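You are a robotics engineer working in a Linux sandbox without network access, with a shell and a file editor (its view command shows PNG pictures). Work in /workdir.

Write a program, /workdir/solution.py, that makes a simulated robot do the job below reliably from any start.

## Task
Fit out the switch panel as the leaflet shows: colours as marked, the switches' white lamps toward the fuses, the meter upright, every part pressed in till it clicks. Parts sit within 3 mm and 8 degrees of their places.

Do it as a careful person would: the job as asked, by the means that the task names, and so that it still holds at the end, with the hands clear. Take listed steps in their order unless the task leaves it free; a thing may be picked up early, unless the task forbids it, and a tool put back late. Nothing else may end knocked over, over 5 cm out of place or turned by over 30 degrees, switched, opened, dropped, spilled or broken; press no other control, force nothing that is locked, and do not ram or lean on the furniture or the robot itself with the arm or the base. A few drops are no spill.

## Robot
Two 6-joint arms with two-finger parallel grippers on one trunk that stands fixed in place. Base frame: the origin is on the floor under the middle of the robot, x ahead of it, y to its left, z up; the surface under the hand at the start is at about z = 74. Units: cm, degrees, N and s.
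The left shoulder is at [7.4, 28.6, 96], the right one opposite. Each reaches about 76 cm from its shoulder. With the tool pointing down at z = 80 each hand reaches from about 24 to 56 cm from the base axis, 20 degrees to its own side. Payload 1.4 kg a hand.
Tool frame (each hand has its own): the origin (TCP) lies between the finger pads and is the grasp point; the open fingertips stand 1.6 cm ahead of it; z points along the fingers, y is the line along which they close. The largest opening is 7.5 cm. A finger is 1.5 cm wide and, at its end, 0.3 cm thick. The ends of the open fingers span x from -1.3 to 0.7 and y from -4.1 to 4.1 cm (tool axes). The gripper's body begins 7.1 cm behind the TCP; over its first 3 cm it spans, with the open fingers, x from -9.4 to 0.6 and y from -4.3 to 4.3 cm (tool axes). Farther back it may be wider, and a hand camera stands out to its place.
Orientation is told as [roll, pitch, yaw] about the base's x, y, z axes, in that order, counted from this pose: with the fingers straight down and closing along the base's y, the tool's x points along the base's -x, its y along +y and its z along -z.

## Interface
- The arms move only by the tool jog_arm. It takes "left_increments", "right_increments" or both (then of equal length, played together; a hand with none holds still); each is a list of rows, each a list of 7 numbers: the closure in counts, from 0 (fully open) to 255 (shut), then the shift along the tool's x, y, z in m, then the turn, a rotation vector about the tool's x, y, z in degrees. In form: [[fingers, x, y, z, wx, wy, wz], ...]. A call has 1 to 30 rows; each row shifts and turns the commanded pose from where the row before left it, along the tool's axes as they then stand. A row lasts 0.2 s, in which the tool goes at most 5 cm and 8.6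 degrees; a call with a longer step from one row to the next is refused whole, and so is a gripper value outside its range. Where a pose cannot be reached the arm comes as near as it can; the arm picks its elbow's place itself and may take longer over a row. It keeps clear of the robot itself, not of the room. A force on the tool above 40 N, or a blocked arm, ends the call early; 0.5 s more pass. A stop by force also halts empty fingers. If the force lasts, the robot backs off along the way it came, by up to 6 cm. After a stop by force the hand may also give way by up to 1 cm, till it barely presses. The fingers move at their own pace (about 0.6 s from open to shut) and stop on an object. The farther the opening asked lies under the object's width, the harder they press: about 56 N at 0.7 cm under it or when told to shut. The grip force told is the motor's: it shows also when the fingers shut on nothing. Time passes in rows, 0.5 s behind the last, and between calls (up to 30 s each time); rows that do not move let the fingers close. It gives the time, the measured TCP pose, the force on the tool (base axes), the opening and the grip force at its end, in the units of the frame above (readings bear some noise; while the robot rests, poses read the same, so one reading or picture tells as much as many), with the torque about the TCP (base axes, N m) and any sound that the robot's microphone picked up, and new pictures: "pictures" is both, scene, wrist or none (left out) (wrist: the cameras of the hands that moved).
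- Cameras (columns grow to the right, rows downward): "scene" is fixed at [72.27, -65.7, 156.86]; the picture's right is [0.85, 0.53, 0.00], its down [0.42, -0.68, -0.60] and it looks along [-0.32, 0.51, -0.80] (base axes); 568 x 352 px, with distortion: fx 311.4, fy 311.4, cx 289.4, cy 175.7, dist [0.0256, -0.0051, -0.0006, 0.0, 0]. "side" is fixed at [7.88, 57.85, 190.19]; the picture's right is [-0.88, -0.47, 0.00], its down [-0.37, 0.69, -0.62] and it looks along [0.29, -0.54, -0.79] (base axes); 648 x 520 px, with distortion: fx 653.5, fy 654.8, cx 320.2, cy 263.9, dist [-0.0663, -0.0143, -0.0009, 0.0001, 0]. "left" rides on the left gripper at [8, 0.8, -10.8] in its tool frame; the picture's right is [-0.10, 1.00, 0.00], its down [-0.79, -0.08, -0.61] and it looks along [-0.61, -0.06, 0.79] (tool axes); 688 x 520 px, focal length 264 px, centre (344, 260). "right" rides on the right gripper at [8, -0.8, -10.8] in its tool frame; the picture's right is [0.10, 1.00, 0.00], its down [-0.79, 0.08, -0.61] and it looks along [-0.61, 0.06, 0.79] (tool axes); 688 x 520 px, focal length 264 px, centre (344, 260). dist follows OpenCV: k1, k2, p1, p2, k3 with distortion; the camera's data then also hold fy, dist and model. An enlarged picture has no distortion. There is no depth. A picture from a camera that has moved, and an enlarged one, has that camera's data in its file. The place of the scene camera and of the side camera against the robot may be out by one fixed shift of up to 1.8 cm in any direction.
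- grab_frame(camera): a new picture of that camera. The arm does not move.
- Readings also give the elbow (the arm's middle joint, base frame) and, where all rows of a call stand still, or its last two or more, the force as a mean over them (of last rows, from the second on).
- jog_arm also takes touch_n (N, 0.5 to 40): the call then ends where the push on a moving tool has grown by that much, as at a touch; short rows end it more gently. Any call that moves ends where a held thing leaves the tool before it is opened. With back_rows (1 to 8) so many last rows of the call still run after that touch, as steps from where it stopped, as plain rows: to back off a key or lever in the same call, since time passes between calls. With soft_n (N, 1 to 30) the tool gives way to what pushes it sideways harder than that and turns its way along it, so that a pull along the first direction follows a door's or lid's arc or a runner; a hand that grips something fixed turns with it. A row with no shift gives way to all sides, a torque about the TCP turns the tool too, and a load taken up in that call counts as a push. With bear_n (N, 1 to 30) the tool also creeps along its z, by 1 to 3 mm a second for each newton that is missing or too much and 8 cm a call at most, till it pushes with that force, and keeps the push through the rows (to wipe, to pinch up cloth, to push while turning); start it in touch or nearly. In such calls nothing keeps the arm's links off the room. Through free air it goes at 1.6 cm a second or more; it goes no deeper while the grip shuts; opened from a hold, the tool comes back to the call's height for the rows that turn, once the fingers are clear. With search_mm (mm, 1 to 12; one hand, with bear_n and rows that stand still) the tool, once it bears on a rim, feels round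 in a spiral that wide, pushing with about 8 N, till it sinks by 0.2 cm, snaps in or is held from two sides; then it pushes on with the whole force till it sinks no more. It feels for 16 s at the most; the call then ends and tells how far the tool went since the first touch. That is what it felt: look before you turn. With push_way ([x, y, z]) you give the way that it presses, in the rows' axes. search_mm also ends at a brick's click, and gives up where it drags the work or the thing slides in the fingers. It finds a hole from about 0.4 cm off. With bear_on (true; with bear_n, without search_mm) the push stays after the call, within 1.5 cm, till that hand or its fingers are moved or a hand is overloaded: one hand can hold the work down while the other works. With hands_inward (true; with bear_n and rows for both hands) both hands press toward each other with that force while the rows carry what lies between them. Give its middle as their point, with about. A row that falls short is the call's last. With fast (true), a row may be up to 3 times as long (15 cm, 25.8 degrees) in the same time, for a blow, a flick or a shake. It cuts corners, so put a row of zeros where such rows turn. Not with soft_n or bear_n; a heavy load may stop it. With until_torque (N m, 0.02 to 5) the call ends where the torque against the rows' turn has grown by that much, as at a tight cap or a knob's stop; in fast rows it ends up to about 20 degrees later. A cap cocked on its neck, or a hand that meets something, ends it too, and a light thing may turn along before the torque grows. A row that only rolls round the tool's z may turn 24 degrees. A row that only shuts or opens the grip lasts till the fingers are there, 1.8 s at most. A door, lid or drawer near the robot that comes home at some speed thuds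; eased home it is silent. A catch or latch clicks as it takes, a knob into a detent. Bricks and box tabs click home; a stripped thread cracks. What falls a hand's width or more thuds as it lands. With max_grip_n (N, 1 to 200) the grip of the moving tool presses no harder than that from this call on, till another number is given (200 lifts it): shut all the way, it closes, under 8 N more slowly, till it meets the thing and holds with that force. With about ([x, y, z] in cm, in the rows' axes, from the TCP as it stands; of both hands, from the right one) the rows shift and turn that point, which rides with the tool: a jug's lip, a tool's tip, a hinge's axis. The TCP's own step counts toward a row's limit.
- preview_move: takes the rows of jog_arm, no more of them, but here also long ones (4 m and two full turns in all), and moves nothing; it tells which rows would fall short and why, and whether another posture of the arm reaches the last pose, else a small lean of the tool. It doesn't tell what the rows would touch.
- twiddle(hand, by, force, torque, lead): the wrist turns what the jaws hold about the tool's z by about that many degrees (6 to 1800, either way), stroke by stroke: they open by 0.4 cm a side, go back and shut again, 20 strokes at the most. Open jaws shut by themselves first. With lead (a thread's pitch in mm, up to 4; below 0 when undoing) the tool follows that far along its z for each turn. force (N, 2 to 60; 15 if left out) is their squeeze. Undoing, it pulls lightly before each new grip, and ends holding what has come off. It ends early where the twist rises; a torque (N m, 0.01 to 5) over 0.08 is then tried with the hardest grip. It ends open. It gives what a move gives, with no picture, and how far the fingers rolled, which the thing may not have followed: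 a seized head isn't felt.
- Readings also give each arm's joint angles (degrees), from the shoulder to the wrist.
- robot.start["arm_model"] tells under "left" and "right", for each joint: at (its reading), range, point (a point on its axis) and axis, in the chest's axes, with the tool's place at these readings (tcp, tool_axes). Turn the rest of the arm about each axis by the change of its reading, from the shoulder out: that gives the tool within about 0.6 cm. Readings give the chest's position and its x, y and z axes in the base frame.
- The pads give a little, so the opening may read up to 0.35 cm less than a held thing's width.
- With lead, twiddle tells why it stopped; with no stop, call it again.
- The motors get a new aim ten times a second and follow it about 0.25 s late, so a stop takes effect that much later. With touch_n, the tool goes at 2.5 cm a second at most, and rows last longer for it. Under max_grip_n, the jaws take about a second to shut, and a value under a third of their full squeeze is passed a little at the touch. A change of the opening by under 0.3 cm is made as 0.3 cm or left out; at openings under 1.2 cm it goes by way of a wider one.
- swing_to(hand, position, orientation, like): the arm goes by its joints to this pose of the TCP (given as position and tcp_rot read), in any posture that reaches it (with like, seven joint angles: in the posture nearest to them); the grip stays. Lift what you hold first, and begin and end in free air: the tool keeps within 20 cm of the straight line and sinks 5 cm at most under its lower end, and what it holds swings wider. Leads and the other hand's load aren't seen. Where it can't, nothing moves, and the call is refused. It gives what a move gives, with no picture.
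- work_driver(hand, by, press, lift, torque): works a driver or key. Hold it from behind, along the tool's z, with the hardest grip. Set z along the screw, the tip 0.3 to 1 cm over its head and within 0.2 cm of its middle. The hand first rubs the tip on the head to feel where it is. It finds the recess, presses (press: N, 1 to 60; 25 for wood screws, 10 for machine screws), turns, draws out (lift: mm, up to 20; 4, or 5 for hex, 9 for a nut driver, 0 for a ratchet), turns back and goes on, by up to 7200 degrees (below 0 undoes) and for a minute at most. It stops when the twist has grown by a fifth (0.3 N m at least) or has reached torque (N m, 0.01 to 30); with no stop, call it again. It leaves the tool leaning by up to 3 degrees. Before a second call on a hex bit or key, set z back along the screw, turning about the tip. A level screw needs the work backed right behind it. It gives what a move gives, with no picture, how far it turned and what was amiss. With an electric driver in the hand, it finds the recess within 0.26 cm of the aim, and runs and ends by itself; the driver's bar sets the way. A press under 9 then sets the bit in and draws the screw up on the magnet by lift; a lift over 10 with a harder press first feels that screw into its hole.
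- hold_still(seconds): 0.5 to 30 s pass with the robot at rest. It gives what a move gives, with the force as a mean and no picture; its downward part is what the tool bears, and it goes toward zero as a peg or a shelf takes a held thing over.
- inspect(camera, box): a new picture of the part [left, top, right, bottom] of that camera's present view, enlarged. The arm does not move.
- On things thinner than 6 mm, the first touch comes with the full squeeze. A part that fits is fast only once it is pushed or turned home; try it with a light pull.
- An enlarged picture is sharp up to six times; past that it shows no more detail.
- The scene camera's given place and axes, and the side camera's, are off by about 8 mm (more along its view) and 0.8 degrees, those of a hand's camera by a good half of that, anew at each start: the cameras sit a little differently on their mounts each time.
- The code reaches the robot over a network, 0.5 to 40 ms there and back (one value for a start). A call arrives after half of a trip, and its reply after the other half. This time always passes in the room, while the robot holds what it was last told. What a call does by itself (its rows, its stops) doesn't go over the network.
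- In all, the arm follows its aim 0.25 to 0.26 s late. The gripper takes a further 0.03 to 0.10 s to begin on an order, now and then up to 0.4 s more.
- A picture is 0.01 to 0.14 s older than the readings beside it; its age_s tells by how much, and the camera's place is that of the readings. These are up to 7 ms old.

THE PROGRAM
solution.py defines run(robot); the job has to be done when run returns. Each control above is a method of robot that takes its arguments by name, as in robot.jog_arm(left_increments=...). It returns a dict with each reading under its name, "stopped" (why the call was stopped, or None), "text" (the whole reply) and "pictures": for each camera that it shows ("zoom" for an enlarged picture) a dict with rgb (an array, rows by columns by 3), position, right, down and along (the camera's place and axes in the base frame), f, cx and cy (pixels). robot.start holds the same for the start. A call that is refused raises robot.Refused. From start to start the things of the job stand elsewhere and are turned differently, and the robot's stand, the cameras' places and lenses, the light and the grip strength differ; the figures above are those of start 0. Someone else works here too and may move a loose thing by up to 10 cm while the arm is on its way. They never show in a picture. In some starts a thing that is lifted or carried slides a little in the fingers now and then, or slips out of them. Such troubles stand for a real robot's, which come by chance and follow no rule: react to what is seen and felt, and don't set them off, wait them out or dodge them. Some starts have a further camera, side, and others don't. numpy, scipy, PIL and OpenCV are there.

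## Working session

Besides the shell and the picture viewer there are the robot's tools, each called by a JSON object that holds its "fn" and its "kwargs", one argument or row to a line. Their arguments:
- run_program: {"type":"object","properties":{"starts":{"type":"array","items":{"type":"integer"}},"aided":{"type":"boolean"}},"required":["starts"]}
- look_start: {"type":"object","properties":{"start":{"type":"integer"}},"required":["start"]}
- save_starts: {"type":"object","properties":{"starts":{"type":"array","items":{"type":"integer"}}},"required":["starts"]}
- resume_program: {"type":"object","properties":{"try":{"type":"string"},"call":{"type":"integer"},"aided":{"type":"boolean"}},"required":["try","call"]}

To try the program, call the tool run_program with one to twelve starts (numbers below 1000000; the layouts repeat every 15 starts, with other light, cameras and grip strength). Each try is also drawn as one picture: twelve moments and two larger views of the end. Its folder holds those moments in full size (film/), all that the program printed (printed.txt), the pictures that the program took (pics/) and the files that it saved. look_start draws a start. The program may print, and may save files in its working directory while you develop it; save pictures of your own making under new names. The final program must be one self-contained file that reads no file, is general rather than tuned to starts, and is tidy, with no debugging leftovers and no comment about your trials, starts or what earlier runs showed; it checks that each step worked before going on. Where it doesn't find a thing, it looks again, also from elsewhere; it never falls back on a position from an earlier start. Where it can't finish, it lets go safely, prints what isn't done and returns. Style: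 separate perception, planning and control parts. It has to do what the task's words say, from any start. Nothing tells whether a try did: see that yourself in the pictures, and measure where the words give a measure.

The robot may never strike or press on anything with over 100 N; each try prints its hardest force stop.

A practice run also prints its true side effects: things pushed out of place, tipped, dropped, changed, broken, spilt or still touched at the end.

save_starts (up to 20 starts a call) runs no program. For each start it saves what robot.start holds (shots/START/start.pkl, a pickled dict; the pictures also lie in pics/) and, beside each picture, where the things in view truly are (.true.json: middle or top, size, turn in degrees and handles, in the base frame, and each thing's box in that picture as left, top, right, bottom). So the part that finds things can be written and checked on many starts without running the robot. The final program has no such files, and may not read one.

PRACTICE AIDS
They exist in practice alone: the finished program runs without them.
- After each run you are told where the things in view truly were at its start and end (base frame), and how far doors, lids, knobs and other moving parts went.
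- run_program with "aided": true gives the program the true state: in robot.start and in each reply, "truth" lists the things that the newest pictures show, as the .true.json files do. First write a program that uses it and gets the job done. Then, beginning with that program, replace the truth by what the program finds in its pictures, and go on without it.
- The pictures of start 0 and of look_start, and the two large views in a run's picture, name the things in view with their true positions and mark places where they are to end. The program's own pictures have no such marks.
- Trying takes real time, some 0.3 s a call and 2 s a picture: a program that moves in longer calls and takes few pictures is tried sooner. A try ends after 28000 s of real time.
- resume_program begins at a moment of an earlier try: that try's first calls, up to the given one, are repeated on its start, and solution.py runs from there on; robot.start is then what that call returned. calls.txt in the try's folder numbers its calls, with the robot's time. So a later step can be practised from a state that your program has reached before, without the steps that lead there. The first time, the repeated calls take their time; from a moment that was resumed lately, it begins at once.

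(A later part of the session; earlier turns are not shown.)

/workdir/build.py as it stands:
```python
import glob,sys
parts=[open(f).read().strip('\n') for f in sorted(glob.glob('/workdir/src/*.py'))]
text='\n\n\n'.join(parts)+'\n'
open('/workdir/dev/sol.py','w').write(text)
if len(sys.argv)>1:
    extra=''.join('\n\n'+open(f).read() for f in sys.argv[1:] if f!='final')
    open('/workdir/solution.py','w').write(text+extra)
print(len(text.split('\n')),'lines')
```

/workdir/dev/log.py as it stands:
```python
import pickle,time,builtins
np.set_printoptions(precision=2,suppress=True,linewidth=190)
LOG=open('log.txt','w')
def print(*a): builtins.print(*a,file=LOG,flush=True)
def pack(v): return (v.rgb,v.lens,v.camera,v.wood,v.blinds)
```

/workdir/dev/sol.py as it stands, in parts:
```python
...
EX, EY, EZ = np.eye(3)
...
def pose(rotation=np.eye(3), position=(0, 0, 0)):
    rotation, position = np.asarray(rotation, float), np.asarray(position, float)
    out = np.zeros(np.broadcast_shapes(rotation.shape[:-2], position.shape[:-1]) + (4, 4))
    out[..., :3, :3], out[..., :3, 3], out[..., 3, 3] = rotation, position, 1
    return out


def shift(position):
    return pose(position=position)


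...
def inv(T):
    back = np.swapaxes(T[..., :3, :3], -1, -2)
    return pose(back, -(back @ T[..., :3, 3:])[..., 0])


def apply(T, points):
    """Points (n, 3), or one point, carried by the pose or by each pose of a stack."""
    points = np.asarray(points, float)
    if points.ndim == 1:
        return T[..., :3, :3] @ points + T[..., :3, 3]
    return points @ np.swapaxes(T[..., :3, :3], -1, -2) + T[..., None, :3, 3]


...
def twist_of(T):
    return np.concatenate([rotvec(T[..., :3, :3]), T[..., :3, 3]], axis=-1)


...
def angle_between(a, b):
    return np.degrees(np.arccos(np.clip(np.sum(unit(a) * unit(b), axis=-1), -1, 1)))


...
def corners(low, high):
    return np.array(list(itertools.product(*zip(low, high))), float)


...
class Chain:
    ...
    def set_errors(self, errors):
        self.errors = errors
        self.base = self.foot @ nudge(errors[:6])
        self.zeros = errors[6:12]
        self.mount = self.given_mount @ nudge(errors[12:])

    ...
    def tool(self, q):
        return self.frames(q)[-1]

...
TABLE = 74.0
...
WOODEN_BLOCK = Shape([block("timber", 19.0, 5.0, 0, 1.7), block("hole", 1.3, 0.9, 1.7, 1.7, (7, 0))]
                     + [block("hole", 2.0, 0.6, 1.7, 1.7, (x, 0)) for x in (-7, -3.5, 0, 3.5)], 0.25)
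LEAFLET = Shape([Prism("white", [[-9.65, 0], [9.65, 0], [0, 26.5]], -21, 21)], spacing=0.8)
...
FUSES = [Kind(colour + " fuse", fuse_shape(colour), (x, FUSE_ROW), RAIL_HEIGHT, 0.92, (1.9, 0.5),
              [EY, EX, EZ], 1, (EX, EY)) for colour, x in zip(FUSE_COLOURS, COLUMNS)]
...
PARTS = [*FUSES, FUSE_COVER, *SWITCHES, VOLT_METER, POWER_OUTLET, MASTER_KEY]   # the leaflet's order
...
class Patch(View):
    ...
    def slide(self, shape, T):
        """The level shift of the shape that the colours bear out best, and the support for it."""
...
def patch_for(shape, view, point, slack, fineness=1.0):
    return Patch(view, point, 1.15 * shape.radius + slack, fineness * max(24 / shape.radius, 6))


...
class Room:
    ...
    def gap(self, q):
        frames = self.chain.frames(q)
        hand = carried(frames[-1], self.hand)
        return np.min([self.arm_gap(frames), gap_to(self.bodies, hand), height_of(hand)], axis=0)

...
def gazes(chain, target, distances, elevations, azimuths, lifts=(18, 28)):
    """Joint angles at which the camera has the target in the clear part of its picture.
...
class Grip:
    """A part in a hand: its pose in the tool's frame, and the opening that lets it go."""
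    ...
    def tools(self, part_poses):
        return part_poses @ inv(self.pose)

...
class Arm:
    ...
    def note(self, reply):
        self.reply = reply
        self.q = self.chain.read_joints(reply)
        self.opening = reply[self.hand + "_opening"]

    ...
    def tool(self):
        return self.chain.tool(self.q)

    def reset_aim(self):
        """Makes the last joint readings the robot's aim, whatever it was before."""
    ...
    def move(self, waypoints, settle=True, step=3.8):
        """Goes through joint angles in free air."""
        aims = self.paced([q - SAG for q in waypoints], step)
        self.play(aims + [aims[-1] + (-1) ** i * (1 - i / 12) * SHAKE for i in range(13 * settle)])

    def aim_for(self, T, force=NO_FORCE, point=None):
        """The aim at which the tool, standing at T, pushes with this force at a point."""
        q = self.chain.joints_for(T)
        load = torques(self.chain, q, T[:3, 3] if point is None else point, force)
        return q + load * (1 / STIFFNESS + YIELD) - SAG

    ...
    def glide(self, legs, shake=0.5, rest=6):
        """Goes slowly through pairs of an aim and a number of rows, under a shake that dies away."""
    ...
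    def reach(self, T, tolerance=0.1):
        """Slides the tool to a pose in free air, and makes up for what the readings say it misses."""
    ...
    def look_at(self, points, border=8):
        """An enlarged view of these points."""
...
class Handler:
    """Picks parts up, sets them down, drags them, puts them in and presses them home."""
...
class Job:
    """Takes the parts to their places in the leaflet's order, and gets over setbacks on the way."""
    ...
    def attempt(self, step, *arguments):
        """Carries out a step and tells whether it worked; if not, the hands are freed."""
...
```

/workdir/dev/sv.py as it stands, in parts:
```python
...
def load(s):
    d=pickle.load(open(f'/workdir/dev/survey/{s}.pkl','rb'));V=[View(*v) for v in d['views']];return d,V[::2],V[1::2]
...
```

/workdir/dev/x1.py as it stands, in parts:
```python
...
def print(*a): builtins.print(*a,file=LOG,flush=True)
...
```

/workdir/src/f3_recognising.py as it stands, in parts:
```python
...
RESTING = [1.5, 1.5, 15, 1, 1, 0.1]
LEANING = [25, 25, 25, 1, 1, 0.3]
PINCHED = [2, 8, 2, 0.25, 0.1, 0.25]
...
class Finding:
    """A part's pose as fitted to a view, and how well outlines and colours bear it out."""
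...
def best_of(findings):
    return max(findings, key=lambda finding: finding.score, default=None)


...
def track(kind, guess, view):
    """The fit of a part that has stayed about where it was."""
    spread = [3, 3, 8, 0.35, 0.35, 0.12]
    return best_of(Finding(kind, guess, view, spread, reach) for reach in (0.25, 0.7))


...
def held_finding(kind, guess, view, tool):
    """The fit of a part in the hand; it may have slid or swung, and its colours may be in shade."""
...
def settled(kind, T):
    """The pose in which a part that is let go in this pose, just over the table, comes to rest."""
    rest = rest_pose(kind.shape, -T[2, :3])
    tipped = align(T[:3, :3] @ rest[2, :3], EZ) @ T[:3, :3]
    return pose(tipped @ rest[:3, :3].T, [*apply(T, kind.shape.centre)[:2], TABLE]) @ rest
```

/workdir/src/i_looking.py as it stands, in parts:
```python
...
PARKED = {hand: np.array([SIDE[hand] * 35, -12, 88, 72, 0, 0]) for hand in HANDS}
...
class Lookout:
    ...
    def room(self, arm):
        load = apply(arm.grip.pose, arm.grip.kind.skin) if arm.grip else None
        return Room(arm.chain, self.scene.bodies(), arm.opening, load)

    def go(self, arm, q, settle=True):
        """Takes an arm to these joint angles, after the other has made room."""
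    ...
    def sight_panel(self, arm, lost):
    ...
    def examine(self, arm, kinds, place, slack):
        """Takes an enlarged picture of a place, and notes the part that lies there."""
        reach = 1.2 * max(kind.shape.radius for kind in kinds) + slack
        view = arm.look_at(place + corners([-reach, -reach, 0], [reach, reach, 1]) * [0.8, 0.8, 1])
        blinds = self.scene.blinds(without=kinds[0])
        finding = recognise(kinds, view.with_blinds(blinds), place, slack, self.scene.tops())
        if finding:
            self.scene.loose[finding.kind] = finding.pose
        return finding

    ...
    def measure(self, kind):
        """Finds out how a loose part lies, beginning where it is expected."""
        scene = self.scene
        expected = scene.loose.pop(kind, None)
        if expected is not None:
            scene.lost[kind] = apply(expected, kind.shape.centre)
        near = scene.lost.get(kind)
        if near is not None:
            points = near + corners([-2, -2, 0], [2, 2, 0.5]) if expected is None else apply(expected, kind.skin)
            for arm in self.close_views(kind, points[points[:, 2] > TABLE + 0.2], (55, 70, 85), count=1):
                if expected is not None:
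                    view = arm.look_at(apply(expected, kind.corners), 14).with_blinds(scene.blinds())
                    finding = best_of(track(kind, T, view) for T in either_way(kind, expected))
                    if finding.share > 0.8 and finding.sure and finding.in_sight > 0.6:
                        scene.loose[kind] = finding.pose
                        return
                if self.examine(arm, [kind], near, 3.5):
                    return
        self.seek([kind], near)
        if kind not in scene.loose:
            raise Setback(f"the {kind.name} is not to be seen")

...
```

```bash
cd /workdir/dev && ls . survey; python3 - <<'E'
import pickle
d=pickle.load(open('survey/3.pkl','rb'))
for k,v in d.items(): print(k,type(v),len(v) if hasattr(v,'__len__') else '')
E
ls ../runs/021_start3 ../runs/020_start3 ../runs/021_start12 2>&1| head -30; sed -n 30,107p ../src/a_geometry.py
```

```text
.:
C7.pkl
__pycache__
c1.py
cache.py
cal0.pkl
cal5.py
cal6.py
cal_0.pkl
cal_4.pkl
calx0.pkl
d1.py
dims.py
dv.py
f1.py
g1.py
k0.py
kin.py
lg.sh
log.py
p1.py
p2.py
p3.py
p4.py
p5.py
p6.py
plot.py
q1.py
q10.py
q11.py
q12.py
q2.py
q3.py
q4.py
q5.py
q6.py
q7.py
q8.py
q9.py
rob.py
seg.sh
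show8.py
sol.py
spy.py
survey
sv.py
t1.py
t2.py
t3.py
t4.py
truth.py
x1.py
x2.py
x3.py
x3h.py
x4.py
x5.py
x6.py
x7.py
y1.py
y2.py
y3.py

survey:
0.pkl
1.pkl
10.pkl
11.pkl
12.pkl
13.pkl
2.pkl
3.pkl
4.pkl
5.pkl
6.pkl
7.pkl
8.pkl
9.pkl
errors <class 'dict'> 2
wood <class 'dict'> 2
panel <class 'numpy.ndarray'> 4
views <class 'list'> 16
ls: cannot access '../runs/020_start3': No such file or directory
../runs/021_start12:
calls.txt
film.png
log.txt
printed.txt
solution.py
survey.pkl

../runs/021_start3:
calls.txt
film.png
log.txt
printed.txt
solution.py
survey.pkl
def rot(vector):
    """Rotation matrices of rotation vectors in degrees."""
    v = np.radians(np.asarray(vector, float))
    angle = np.linalg.norm(v, axis=-1)[..., None, None]
    k = np.cross(np.eye(3), unit(v)[..., None, :])
    return np.eye(3) + np.sin(angle) * k + (1 - np.cos(angle)) * (k @ k)


def rotvec(matrix):
    return np.degrees(Rotation.from_matrix(matrix).as_rotvec())


def pose(rotation=np.eye(3), position=(0, 0, 0)):
    rotation, position = np.asarray(rotation, float), np.asarray(position, float)
    out = np.zeros(np.broadcast_shapes(rotation.shape[:-2], position.shape[:-1]) + (4, 4))
    out[..., :3, :3], out[..., :3, 3], out[..., 3, 3] = rotation, position, 1
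    return out


def shift(position):
    return pose(position=position)


def turn(axis, angle):
    return pose(rot(np.asarray(angle, float)[..., None] * axis))


def inv(T):
    back = np.swapaxes(T[..., :3, :3], -1, -2)
    return pose(back, -(back @ T[..., :3, 3:])[..., 0])


def apply(T, points):
    """Points (n, 3), or one point, carried by the pose or by each pose of a stack."""
    points = np.asarray(points, float)
    if points.ndim == 1:
        return T[..., :3, :3] @ points + T[..., :3, 3]
    return points @ np.swapaxes(T[..., :3, :3], -1, -2) + T[..., None, :3, 3]


def nudge(twist):
    """Pose of a rotation vector and a shift, six numbers in all."""
    twist = np.asarray(twist, float)
    return pose(rot(twist[..., :3]), twist[..., 3:])


def twist_of(T):
    return np.concatenate([rotvec(T[..., :3, :3]), T[..., :3, 3]], axis=-1)


def about(point, T):
    """The motion T, carried out about a point."""
    return shift(point) @ T @ shift(-np.asarray(point, float))


def angle_between(a, b):
    return np.degrees(np.arccos(np.clip(np.sum(unit(a) * unit(b), axis=-1), -1, 1)))


def align(a, b):
    """Smallest rotation that takes direction a to direction b."""
    axis = np.cross(a, b)
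    if np.linalg.norm(axis) < 1e-9 and np.ndim(axis) == 1:
        axis = np.cross(a, EX if abs(unit(a)[0]) < 0.9 else EY)
    return rot(unit(axis) * angle_between(a, b)[..., None])


def heading(v):
    return np.degrees(np.arctan2(v[..., 1], v[..., 0]))


def ramp(value, low, high):
    """0 at low, 1 at high, and constant beyond them."""
    return np.clip((value - low) / (high - low), 0, 1)


def corners(low, high):
    return np.array(list(itertools.product(*zip(low, high))), float)
```

```bash
cd /workdir && python3 - <<'E'
import re
def sub(f,a,b,n=1):
    s=open(f).read();assert s.count(a)>=1,(f,a);open(f,'w').write(s.replace(a,b,n))
sub('src/f3_recognising.py','''    spread = [3, 3, 8, 0.35, 0.35, 0.12]
    return best_of(Finding(kind, guess, view, spread, reach) for reach in (0.25, 0.7))
''','''    _, slid = patch_for(kind.shape, view, apply(guess, kind.shape.centre), 1.4).slide(kind.shape, guess)
    return best_of(Finding(kind, T, view, STAYING, reach) for T in (guess, slid) for reach in (0.25, 0.7))
''')
sub('src/f3_recognising.py','LEANING = [25','STAYING = [1, 1, 8, 0.5, 0.5, 0.2]\nLEANING = [25')
s=open('src/f3_recognising.py').read()
s+='''

def grounded(kind, T):
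    """A part's pose as seen, rid of the slight errors that would have it hang over the table or sink in."""
    foot = apply(T, kind.corners)[:, 2].min() - TABLE
    if abs(foot) > 0.7:
        return T
    rest = settled(kind, T)
    return rest if angle_between(rest[2, :3], T[2, :3]) < 6 else shift(-foot * EZ) @ T
'''
open('src/f3_recognising.py','w').write(s)
sub('src/i_looking.py','self.scene.loose[finding.kind] = finding.pose','self.scene.loose[finding.kind] = grounded(finding.kind, finding.pose)')
sub('src/i_looking.py','scene.loose[kind] = finding.pose','scene.loose[kind] = grounded(kind, finding.pose)')
E
mkdir -p dev/states; python3 - <<'E'
import pickle
for s in (0,2,4,5,7,12):
    S=pickle.load(open(f'/workdir/runs/024_start{s}/states.pkl','rb'))
    k=min(k for k in S if S[k]['surveyed']);pickle.dump(S[k],open(f'/workdir/dev/states/{s}.pkl','wb'));print(s,k,len(S[k]['loose']))
E
cat > dev/cache2.py <<'E'
import os
KINDS={k.name:k for k in PARTS}
def start_number(robot):
    for s in range(15):
        st=pickle.load(open(f'/workdir/shots/{s}/start.pkl','rb'))
        if np.allclose(st['right_position'],robot.start['right_position'],atol=.05) and np.allclose(st['left_position'],robot.start['left_position'],atol=.05): return s
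def restore(J,st,resumed=False):
    sc=J.scene;nm=lambda d:{KINDS[k]:v for k,v in d.items()}
    sc.panel,sc.loose,sc.fitted,sc.lost,sc.surveyed=st['panel'],nm(st['loose']),nm(st['fitted']),nm(st['lost']),True
    sc.others={s:T for s,T in zip((LEAFLET,WOODEN_BLOCK),st['others']) if T is not None}
    J.done={KINDS[k] for k in st['done']};J.clicked={KINDS[k] for k in st['clicked']}
    for h,a in J.arms.items():
        d=st['arms'][h];a.chain.given_mount,a.chain.foot=d['given'],d['foot'];a.chain.set_errors(np.r_[d['errors'],np.zeros(len(a.chain.SPREAD)-len(d['errors']))]);a.wood=d['wood']
        if resumed:
            a.closure,a.aim=d['closure'],d['aim'];a.note(a.robot.start)
            if d['grip']: a.grip=Grip(KINDS[d['grip'][0]],*d['grip'][1:])
        else: a.reset_aim();a.move([PARKED[h]],settle=False)
    if resumed and st['active']: J.lookout.active=J.arms[st['active']]
_survey=Job.survey
def _quick(J):
    s=start_number(J.arms['left'].robot);f=f'/workdir/dev/states/{s}.pkl'
    if os.path.exists(f): print('cached',s);restore(J,pickle.load(open(f,'rb')))
    else: _survey(J)
Job.survey=_quick
E
cat > dev/y4.py <<'E'
def seen_pose(H,arm,kind,tag):
    p=H.sight_panel(arm,kind)
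    if p is None: return
    v=arm.look_at(apply(arm.tool@arm.grip.pose,kind.corners),14);f=held_finding(kind,arm.tool@arm.grip.pose,v,arm.tool)
    print('  PROBE',tag,'vis',twist_of(inv(p@kind.mouth)@f.pose),'enc',twist_of(inv(MOUTH[0])@arm.tool@arm.grip.pose),'panel',(p@kind.mouth)[:3,3]-MOUTH[0][:3,3])
MOUTH=[0]
def _enter(H,arm,mouth,way):
    grip,point=arm.grip,mouth[:3,3];MOUTH[0]=mouth;kind=grip.kind
    aim=lambda T,force:arm.aim_for(grip.tools(mouth@T),-force*EZ,point)
    arm.reach(grip.tools(mouth@shift(.3*EZ)@way.first))
    arm.glide([(aim(shift(-.15*EZ)@way.first,1),8),(aim(way.swept,2),12)],rest=8)
    sl=pose(way.last[:3,:3])
    arm.glide([(aim(shift([0,0,-.3])@sl,0.5),10)]);seen_pose(H,arm,kind,'d.3')
    for x,y in ((0,.5),(0,-.5),(.5,0),(-.5,0),(0,0)):
        arm.glide([(aim(shift([x,y,-.3])@sl,0),8)],shake=.7,rest=8);seen_pose(H,arm,kind,f'x{x} y{y}')
    for y,F in ((0,2),(.3,3),(-.3,3),(0,3),(0,6),(0,9),(0,12)):
        arm.glide([(aim(shift([0,y,-.6])@sl,F),8)],shake=.5);seen_pose(H,arm,kind,f'y{y} F{F}')
    arm.glide([(aim(shift([0,0,-.6])@sl,1),8)],shake=.3);seen_pose(H,arm,kind,'eased')
    return .6
Handler.enter=_enter
def _work(J):
    J.attempt(J.survey);n=0
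    for k in sorted(FUSES,key=lambda k:J.scene.loose[k][0,3])[:2]:
        for _ in range(4):
            if k not in J.scene.fitted: J.attempt(J.advance,k)
        if k in J.scene.fitted:
            L=J.lookout;pl=J.scene.panel@k.mouth;arm=L.active
            for az in (90,270,180):
                q=gazes(arm.chain,pl[:3,3]+.5*EZ,(16,20),(20,30,40) if az!=180 else (75,85),(az-10,az,az+10));q=q[L.room(arm).gap(q)>2]
                if len(q):
                    try: L.go(arm,q[np.abs(q-arm.q).max(axis=1).argmin()]);v=arm.look_at(apply(pl,corners([-1.5,-1.5,-.5],[1.5,1.5,1.5])));cv2.imwrite(f's_{k.colour}_{az}.jpg',v.rgb[:,:,::-1])
                    except Setback as e: print(e)
    return []
Job.work=_work
E
python3 build.py dev/log.py dev/spy.py dev/cache2.py dev/y4.py; grep -h "plugg" runs/024_start*/log.txt | grep -v fuse | awk '{print $3,$4,$NF,$(NF-1)}' | head -0; for s in 0 2 4 5 7 12; do grep -A1 -h "press " runs/024_start$s/log.txt | grep -v "^--" | paste - - | grep -v fuse | cut -c1-150; done
```

```text
0 104 12
2 112 12
4 148 11
5 113 12
7 110 12
12 114 12
2510 lines
   press left lean20 str26 top80.12 travel0.44 clicks0 3:80.29 6:80.24 10:80.19 13:79.92 16:79.86 19:79.79 23:79.64	Setback: stopped in row 3 (left ha
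   press left lean20 str26 top79.45 travel0.00 clicks0 3:80.26 6:80.20 10:80.13 13:80.02 16:78.72 19:78.68 23:78.47	Setback: stopped in row 3 (left ha
   press right lean15 str27 top80.02 travel0.37 clicks0 3:80.12 6:80.12 10:80.04 13:79.97 17:79.98 20:79.92 24:79.79	Setback: stopped in row 3 (right 
   press right lean15 str27 top79.65 travel0.00 clicks0 3:80.02 6:80.00 10:79.98 13:79.94 17:79.90 20:79.91 24:79.75	Setback: stopped in row 3 (right 
   press left lean8 str29 top80.38 travel1.07 clicks1 3:80.45 7:80.18 10:80.01 14:79.82 18:79.76 22:79.64 25:79.28	[3308s c1316 r2546 p422] STEP push_
   press right lean9 str29 top80.52 travel1.20 clicks1 3:80.56 7:80.38 11:79.94 14:79.82 18:79.66	[3508s c1396 r2712 p435] STEP push_home blue switch
   press right lean8 str31 top80.48 travel1.19 clicks1 3:80.60 7:80.48 11:80.38 15:79.89 19:79.87 23:79.72	[3678s c1463 r2881 p445] STEP push_home gre
   press right lean7 str32 top80.48 travel1.17 clicks1 3:80.59 7:80.43 11:79.91 16:79.80 20:79.59	[3854s c1536 r3044 p455] STEP push_home red switch
   press right lean9 str30 top79.58 travel0.79 clicks1 3:79.75 7:79.73 11:79.67 15:79.58 18:79.46 22:78.86	[3969s c1582 r3184 p464] STEP push_home vol
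   press right lean5 str33 top79.76 travel0.91 clicks1 3:79.78 7:79.59 12:79.39 16:79.31 20:79.14	[4084s c1631 r3335 p470] STEP push_home power outlet
   press right lean1 str33 top81.05 travel1.12 clicks1 3:81.00 7:80.58 12:80.34	[4273s c1708 r3557 p476] STEP push_home master key
   press right lean15 str27 top80.05 travel0.39 clicks0 3:80.22 6:80.17 10:80.10 13:80.09 17:80.02 20:79.99 24:79.85	Setback: stopped in row 3 (right 
   press right lean11 str28 top80.05 travel0.39 clicks0 3:80.15 7:80.11 10:80.06 14:80.06 17:80.00 21:79.92 25:79.80	Setback: stopped in row 3 (right 
   press right lean9 str30 top80.56 travel1.27 clicks1 3:80.61 7:80.50 11:80.27 14:79.94 18:79.84 22:79.69	[3410s c1310 r3038 p655] STEP push_home yel
   press right lean8 str31 top80.51 travel1.21 clicks1 3:80.60 7:80.34 11:80.01 15:79.89 19:79.64	[3570s c1377 r3193 p664] STEP push_home blue switch
   press right lean8 str31 top79.56 travel0.26 clicks0 3:79.42 7:79.35 11:79.34 15:79.32 19:79.31 23:79.32 27:79.16	Setback: stopped in row 3 (right h
   press right lean7 str32 top80.45 travel1.15 clicks1 3:80.63 7:80.45 11:80.00 16:79.79 20:79.67	[3767s c1461 r3390 p674] STEP push_home green switch
   press right lean6 str33 top80.35 travel1.07 clicks1 3:80.34 7:80.23 12:79.91 16:79.83 20:79.72 24:79.51	[3993s c1554 r3609 p687] STEP push_home red
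   press right lean8 str31 top79.56 travel0.78 clicks1 3:79.80 7:79.74 11:79.68 15:79.57 19:79.58 23:79.33 27:79.19	[4104s c1598 r3730 p695] STEP push
   press right lean5 str33 top80.00 travel1.18 clicks1 3:80.12 7:79.96 12:79.45 16:79.36 20:79.23 24:79.07	[4211s c1645 r3849 p699] STEP push_home pow
   press right lean0 str33 top80.92 travel0.97 clicks1 3:80.99 7:80.52	[4500s c1768 r4106 p707] STEP push_home master key
   press right lean1 str33 top80.25 travel0.30 clicks0 3:80.06 7:80.03 12:79.93 16:79.93 20:79.90 24:79.90 29:79.85	Setback: stopped in row 3 (right h
   press left lean23 str25 top80.10 travel0.44 clicks0 3:80.40 6:80.43 9:80.29 13:80.20 16:80.27 19:80.25 22:80.12	Setback: stopped in row 3 (left han
   press left lean29 str24 top80.03 travel0.38 clicks0 3:80.42 6:80.45 9:80.44 12:80.34 15:80.34 18:80.38 21:80.21	Setback: stopped in row 3 (left han
   press left lean29 str24 top79.68 travel0.03 clicks0 3:79.74 6:79.69 9:79.55 12:79.06 15:79.08 18:79.10	Setback: stopped in row 6 (left hand): the a
   press left lean9 str29 top80.74 travel1.46 clicks1 3:80.67 7:80.55 10:80.07 14:80.00 18:79.89	[5884s c2176 r4529 p760] STEP push_home yellow switch
   press left lean22 str27 top80.53 travel1.25 clicks1 3:80.81 6:80.78 10:80.25 13:80.25 16:80.15 20:80.12 23:79.89	[6410s c2418 r4892 p815] STEP push
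   press left lean21 str26 top80.49 travel1.23 clicks1 3:80.83 6:80.75 9:80.23 13:80.05 16:80.05	[6607s c2505 r5016 p824] STEP push_home red switch
   press right lean28 str24 top79.62 travel0.87 clicks0 3:79.94 6:79.89 9:79.91 12:79.85 15:79.83 18:79.77 21:79.50	Setback: stopped in row 6 (right h
   press right lean27 str24 top79.54 travel0.72 clicks0 3:79.75 6:79.77 9:79.76 12:79.75 15:79.70 18:79.66 21:79.59	Setback: stopped in row 6 (right h
   press right lean27 str24 top79.43 travel0.71 clicks0 3:79.74 6:79.73 9:79.72 12:79.71 15:79.66 18:79.67 21:79.49	Setback: stopped in row 6 (right h
   press right lean27 str24 top79.44 travel0.71 clicks0 3:79.73 6:79.70 9:79.72 12:79.70 15:79.69 18:79.66 21:79.47	Setback: stopped in row 3 (right h
   press right lean11 str27 top79.76 travel0.88 clicks1 3:79.84 6:79.79 10:79.51 13:79.34 17:79.34 20:79.21	[6972s c2674 r5343 p836] STEP push_home po
   press right lean22 str26 top80.94 travel0.99 clicks1 3:80.88 6:80.59 10:80.49	[7086s c2719 r5438 p841] STEP push_home master key
   press left lean15 str28 top80.04 travel0.38 clicks0 3:80.12 7:80.15 10:80.07 14:79.88 17:79.83 21:79.81 24:79.62	Setback: stopped in row 3 (left ha
   press left lean5 str33 top80.85 travel1.58 clicks1 3:80.61 7:80.46 12:79.85 16:79.70 20:79.55	[3141s c1185 r2590 p520] STEP push_home yellow switch
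   press left lean6 str33 top80.42 travel1.16 clicks1 3:80.54 7:80.41 12:80.08 16:79.79 20:79.56	[3320s c1257 r2748 p532] STEP push_home blue switch
   press left lean7 str33 top80.45 travel1.19 clicks1 3:80.57 7:80.47 12:80.34 16:79.85 20:79.68 24:79.51	[3426s c1300 r2860 p538] STEP push_home gree
   press left lean7 str32 top80.54 travel1.26 clicks1 3:80.57 7:80.46 11:80.36 15:79.85 19:79.67 23:79.43	[3592s c1368 r3018 p550] STEP push_home red 
   press left lean21 str26 top79.64 travel0.89 clicks1 3:79.81 6:79.78 10:79.74 13:79.63 16:79.30	[3724s c1422 r3170 p560] STEP push_home volt meter
   press right lean8 str29 top79.92 travel1.10 clicks1 3:80.01 7:79.95 10:79.63 14:79.30 18:79.24 21:79.03	[3834s c1467 r3297 p566] STEP push_home pow
   press left lean7 str30 top80.90 travel0.97 clicks0 3:80.35 7:79.95 11:77.87 14:77.85 18:77.84 22:77.78 26:77.75	Setback: stopped in row 4 (left han
   press left lean7 str30 top79.90 travel0.00 clicks1 3:80.43 7:80.38	[4173s c1616 r3669 p580] STEP push_home master key
   press left lean8 str29 top80.58 travel1.29 clicks1 3:80.62 7:80.53 10:80.46 14:80.00 18:79.87 22:79.65	[3418s c1296 r2783 p398] STEP push_home yell
   press left lean8 str29 top79.68 travel0.39 clicks0 3:79.44 7:79.42 10:79.42 14:79.42 18:79.43 22:79.43 25:79.34	Setback: stopped in row 3 (left han
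   press right lean8 str31 top80.61 travel1.34 clicks1 3:80.64 7:80.45 11:80.35 15:79.89 19:79.83 23:79.72	[3552s c1358 r2924 p405] STEP push_home blu
   press right lean6 str33 top80.32 travel1.02 clicks1 3:80.51 7:80.25 12:79.90 16:79.85 20:79.83	[3710s c1424 r3076 p416] STEP push_home green switch
   press right lean5 str33 top80.48 travel1.19 clicks1 3:80.56 7:80.37 12:79.91 16:79.71 20:79.58	[3919s c1510 r3275 p428] STEP push_home red switch
   press right lean3 str33 top79.68 travel0.91 clicks1 3:79.74 7:79.67 12:79.67 16:79.58 20:79.46 24:79.43 29:79.27	[4036s c1557 r3405 p437] STEP push
   press right lean0 str33 top80.07 travel1.23 clicks1 3:80.11 7:80.02 12:79.51 16:79.29 20:79.17 24:79.05	[4148s c1603 r3537 p444] STEP push_home pow
   press right lean6 str33 top81.03 travel1.07 clicks1 3:81.01 7:80.68 12:80.53 16:80.35	[4301s c1665 r3711 p452] STEP push_home master key
   press right lean20 str26 top80.01 travel0.41 clicks0 3:80.21 6:80.07 10:79.98 13:79.89 16:79.80 20:79.74 23:79.54	Setback: stopped in row 3 (right 
   press left lean7 str31 top81.06 travel1.73 clicks1 3:80.67 7:80.49 11:80.26 15:79.96 19:79.96 23:79.66	[3864s c1504 r3168 p615] STEP push_home yell
   press left lean8 str30 top80.39 travel1.08 clicks1 3:80.52 7:80.24 11:79.89 14:79.84	[4051s c1580 r3362 p625] STEP push_home blue switch
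   press left lean10 str28 top80.55 travel1.23 clicks1 3:80.61 7:80.50 10:80.05 14:79.80 17:79.61	[4206s c1644 r3506 p635] STEP push_home green switch
   press right lean9 str29 top80.36 travel1.14 clicks1 3:80.51 7:80.24 11:79.93 14:79.73 18:79.51 22:79.42	[4521s c1783 r3783 p662] STEP push_home red
   press right lean9 str30 top79.53 travel0.34 clicks0 3:79.43 7:79.34 11:79.25 14:79.20 18:79.13 22:79.07 26:78.87	Setback: stopped in row 3 (right h
   press right lean10 str29 top79.45 travel0.73 clicks1 3:79.66 7:79.56 10:79.46 14:79.17 18:79.10 21:79.02	[4711s c1868 r3957 p670] STEP push_home vo
   press right lean6 str33 top79.49 travel0.75 clicks1 3:79.62 7:79.38 12:79.24 16:79.01 20:78.67	[4820s c1914 r4075 p676] STEP push_home power outlet
   press right lean3 str31 top81.18 travel1.29 clicks1 3:80.91 7:80.49 11:80.22	[4973s c1982 r4219 p683] STEP push_home master key
```

{"fn": "run_program", "kwargs": {
  "starts": [0,2,5]
}}

```text
start 0: the program ran to its end; ended at 363 s after 193 calls; force stops 0; side effects: none; picture: runs/025_start0/film.png
truly, at the start (base frame, cm): yellow panel switch middle [40.3, 19.5, 75.2], turned -166.0 degrees; orange panel fuse middle [60.8, -14.7, 74.2], turned 112.0 degrees; blue panel switch middle [34.3, -2.0, 75.2], turned 66.0 degrees; red panel fuse middle [66.6, -45.4, 74.2], turned 127.0 degrees; green panel switch middle [49.9, 25.4, 75.2], turned 95.0 degrees; blue panel fuse middle [47.5, -31.6, 74.2], turned 180.0 degrees; red panel switch middle [63.3, 0.7, 75.2], turned -47.0 degrees; yellow panel fuse middle [29.2, -27.2, 74.2], turned -131.0 degrees; volt meter middle [36.2, -38.8, 75.4], turned 109.0 degrees; round power outlet middle [46.8, -46.1, 75.5], turned -113.0 degrees; master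 key middle [53.5, -32.0, 74.9], turned -1.0 degrees; fuse cover middle [65.6, 18.2, 75.2], turned -97.0 degrees; switch panel middle [48.5, -10.0, 76.4], turned -90.0 degrees; fuse block middle [57.5, -36.2, 74.8], turned -90.0 degrees
truly, at the end (base frame, cm): yellow panel switch middle [40.3, 19.5, 75.2], turned -166.0 degrees; orange panel fuse middle [60.8, -14.7, 74.2], turned 112.0 degrees; blue panel switch middle [34.3, -2.0, 75.2], turned 66.0 degrees; red panel fuse middle [66.6, -45.4, 74.2], turned 127.0 degrees; green panel switch middle [49.9, 25.4, 75.2], turned 95.0 degrees; blue panel fuse middle [52.4, -7.5, 79.2], turned 89.0 degrees; red panel switch middle [63.3, 0.7, 75.2], turned -47.0 degrees; yellow panel fuse middle [52.4, -11.5, 79.0], turned 89.0 degrees; volt meter middle [36.2, -38.8, 75.4], turned 109.0 degrees; round power outlet middle [46.8, -46.1, 75.5], turned -113.0 degrees; master key middle [53.5, -32.0, 74.9], turned -1.0 degrees; fuse cover middle [65.6, 18.2, 75.2], turned -97.0 degrees; switch panel middle [48.4, -10.0, 76.4], turned -90.0 degrees; panel leaflet middle [80.9, -11.7, 87.3], turned -93.0 degrees; fuse block middle [57.5, -36.2, 74.8], turned -90.0 degrees

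start 2: the program ran to its end; ended at 291 s after 155 calls; force stops 0; side effects: none; picture: runs/025_start2/film.png
truly, at the start (base frame, cm): yellow panel switch middle [56.7, 5.5, 75.2], turned -40.0 degrees; orange panel fuse middle [48.7, -61.4, 74.2], turned -22.0 degrees; blue panel switch middle [48.2, 4.8, 75.2], turned 83.0 degrees; red panel fuse middle [28.9, -30.5, 74.2], turned 55.0 degrees; green panel switch middle [65.3, -11.8, 75.2], turned 14.0 degrees; blue panel fuse middle [67.0, -17.6, 74.2], turned -96.0 degrees; red panel switch middle [55.2, 18.1, 75.2], turned -148.0 degrees; yellow panel fuse middle [34.0, -41.6, 74.2], turned 137.0 degrees; volt meter middle [40.0, -56.1, 75.4], turned 45.0 degrees; round power outlet middle [48.5, -38.7, 75.5], turned -19.0 degrees; master key middle [62.1, -25.3, 74.9], turned 123.0 degrees; fuse cover middle [63.2, 0.7, 75.2], turned -98.0 degrees; switch panel middle [48.5, -15.0, 76.4], turned -90.0 degrees; fuse block middle [57.5, -41.2, 74.8], turned -90.0 degrees
truly, at the end (base frame, cm): yellow panel switch middle [56.7, 5.5, 75.2], turned -40.0 degrees; orange panel fuse middle [48.7, -61.4, 74.2], turned -22.0 degrees; blue panel switch middle [48.2, 4.8, 75.2], turned 83.0 degrees; red panel fuse middle [52.2, -8.7, 79.3], turned 88.0 degrees; green panel switch middle [65.3, -11.8, 75.2], turned 14.0 degrees; blue panel fuse middle [67.0, -17.6, 74.2], turned -96.0 degrees; red panel switch middle [55.2, 18.1, 75.2], turned -148.0 degrees; yellow panel fuse middle [52.2, -16.7, 78.8], turned 90.0 degrees; volt meter middle [40.0, -56.1, 75.4], turned 45.0 degrees; round power outlet middle [48.5, -38.7, 75.5], turned -19.0 degrees; master key middle [62.1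, -25.3, 74.9], turned 123.0 degrees; fuse cover middle [63.2, 0.7, 75.2], turned -98.0 degrees; switch panel middle [48.2, -15.1, 76.4], turned -91.0 degrees; fuse block middle [57.5, -41.2, 74.8], turned -90.0 degrees; panel leaflet middle [80.0, -17.4, 87.3], turned -88.0 degrees

start 5: the program ran to its end; ended at 418 s after 204 calls; force stops 0; side effects: none; picture: runs/025_start5/film.png
truly, at the start (base frame, cm): yellow panel switch middle [36.2, 30.2, 75.2], turned -84.0 degrees; orange panel fuse middle [36.8, -14.9, 74.2], turned 42.0 degrees; blue panel switch middle [47.4, 36.1, 75.2], turned -45.0 degrees; red panel fuse middle [57.1, 13.3, 74.2], turned -82.0 degrees; green panel switch middle [62.1, 24.6, 75.2], turned 60.0 degrees; blue panel fuse middle [35.5, 11.5, 74.2], turned 28.0 degrees; red panel switch middle [62.4, 11.7, 75.2], turned 146.0 degrees; yellow panel fuse middle [77.2, -15.2, 74.2], turned -108.0 degrees; volt meter middle [32.8, -3.5, 75.4], turned -125.0 degrees; round power outlet middle [43.9, -29.1, 75.5], turned -79.0 degrees; master key middle [61.4, -1.8, 74.9], turned -55.0 degrees; fuse cover middle [60.5, 44.0, 75.2], turned 119.0 degrees; switch panel middle [48.5, 10.0, 76.4], turned -90.0 degrees
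truly, at the end (base frame, cm): yellow panel switch middle [36.2, 30.2, 75.2], turned -84.0 degrees; orange panel fuse middle [34.4, 7.4, 74.2], turned -54.0 degrees; blue panel switch middle [47.4, 36.1, 75.2], turned -45.0 degrees; red panel fuse middle [57.1, 13.3, 74.2], turned -82.0 degrees; green panel switch middle [62.1, 24.6, 75.2], turned 60.0 degrees; blue panel fuse middle [52.4, 12.7, 79.1], turned 91.0 degrees; red panel switch middle [62.4, 11.7, 75.2], turned 146.0 degrees; yellow panel fuse middle [77.2, -15.2, 74.2], turned -108.0 degrees; volt meter middle [32.8, -3.5, 75.4], turned -125.0 degrees; round power outlet middle [43.9, -29.1, 75.5], turned -79.0 degrees; master key middle [61.4, -1.8, 74.9], turned -55.0 degrees; fuse cover middle [60.5, 44.0, 75.2], turned 119.0 degrees; switch panel middle [48.3, 10.1, 76.4], turned -89.0 degrees; fuse block middle [57.5, -16.2, 74.8], turned -90.0 degrees
```

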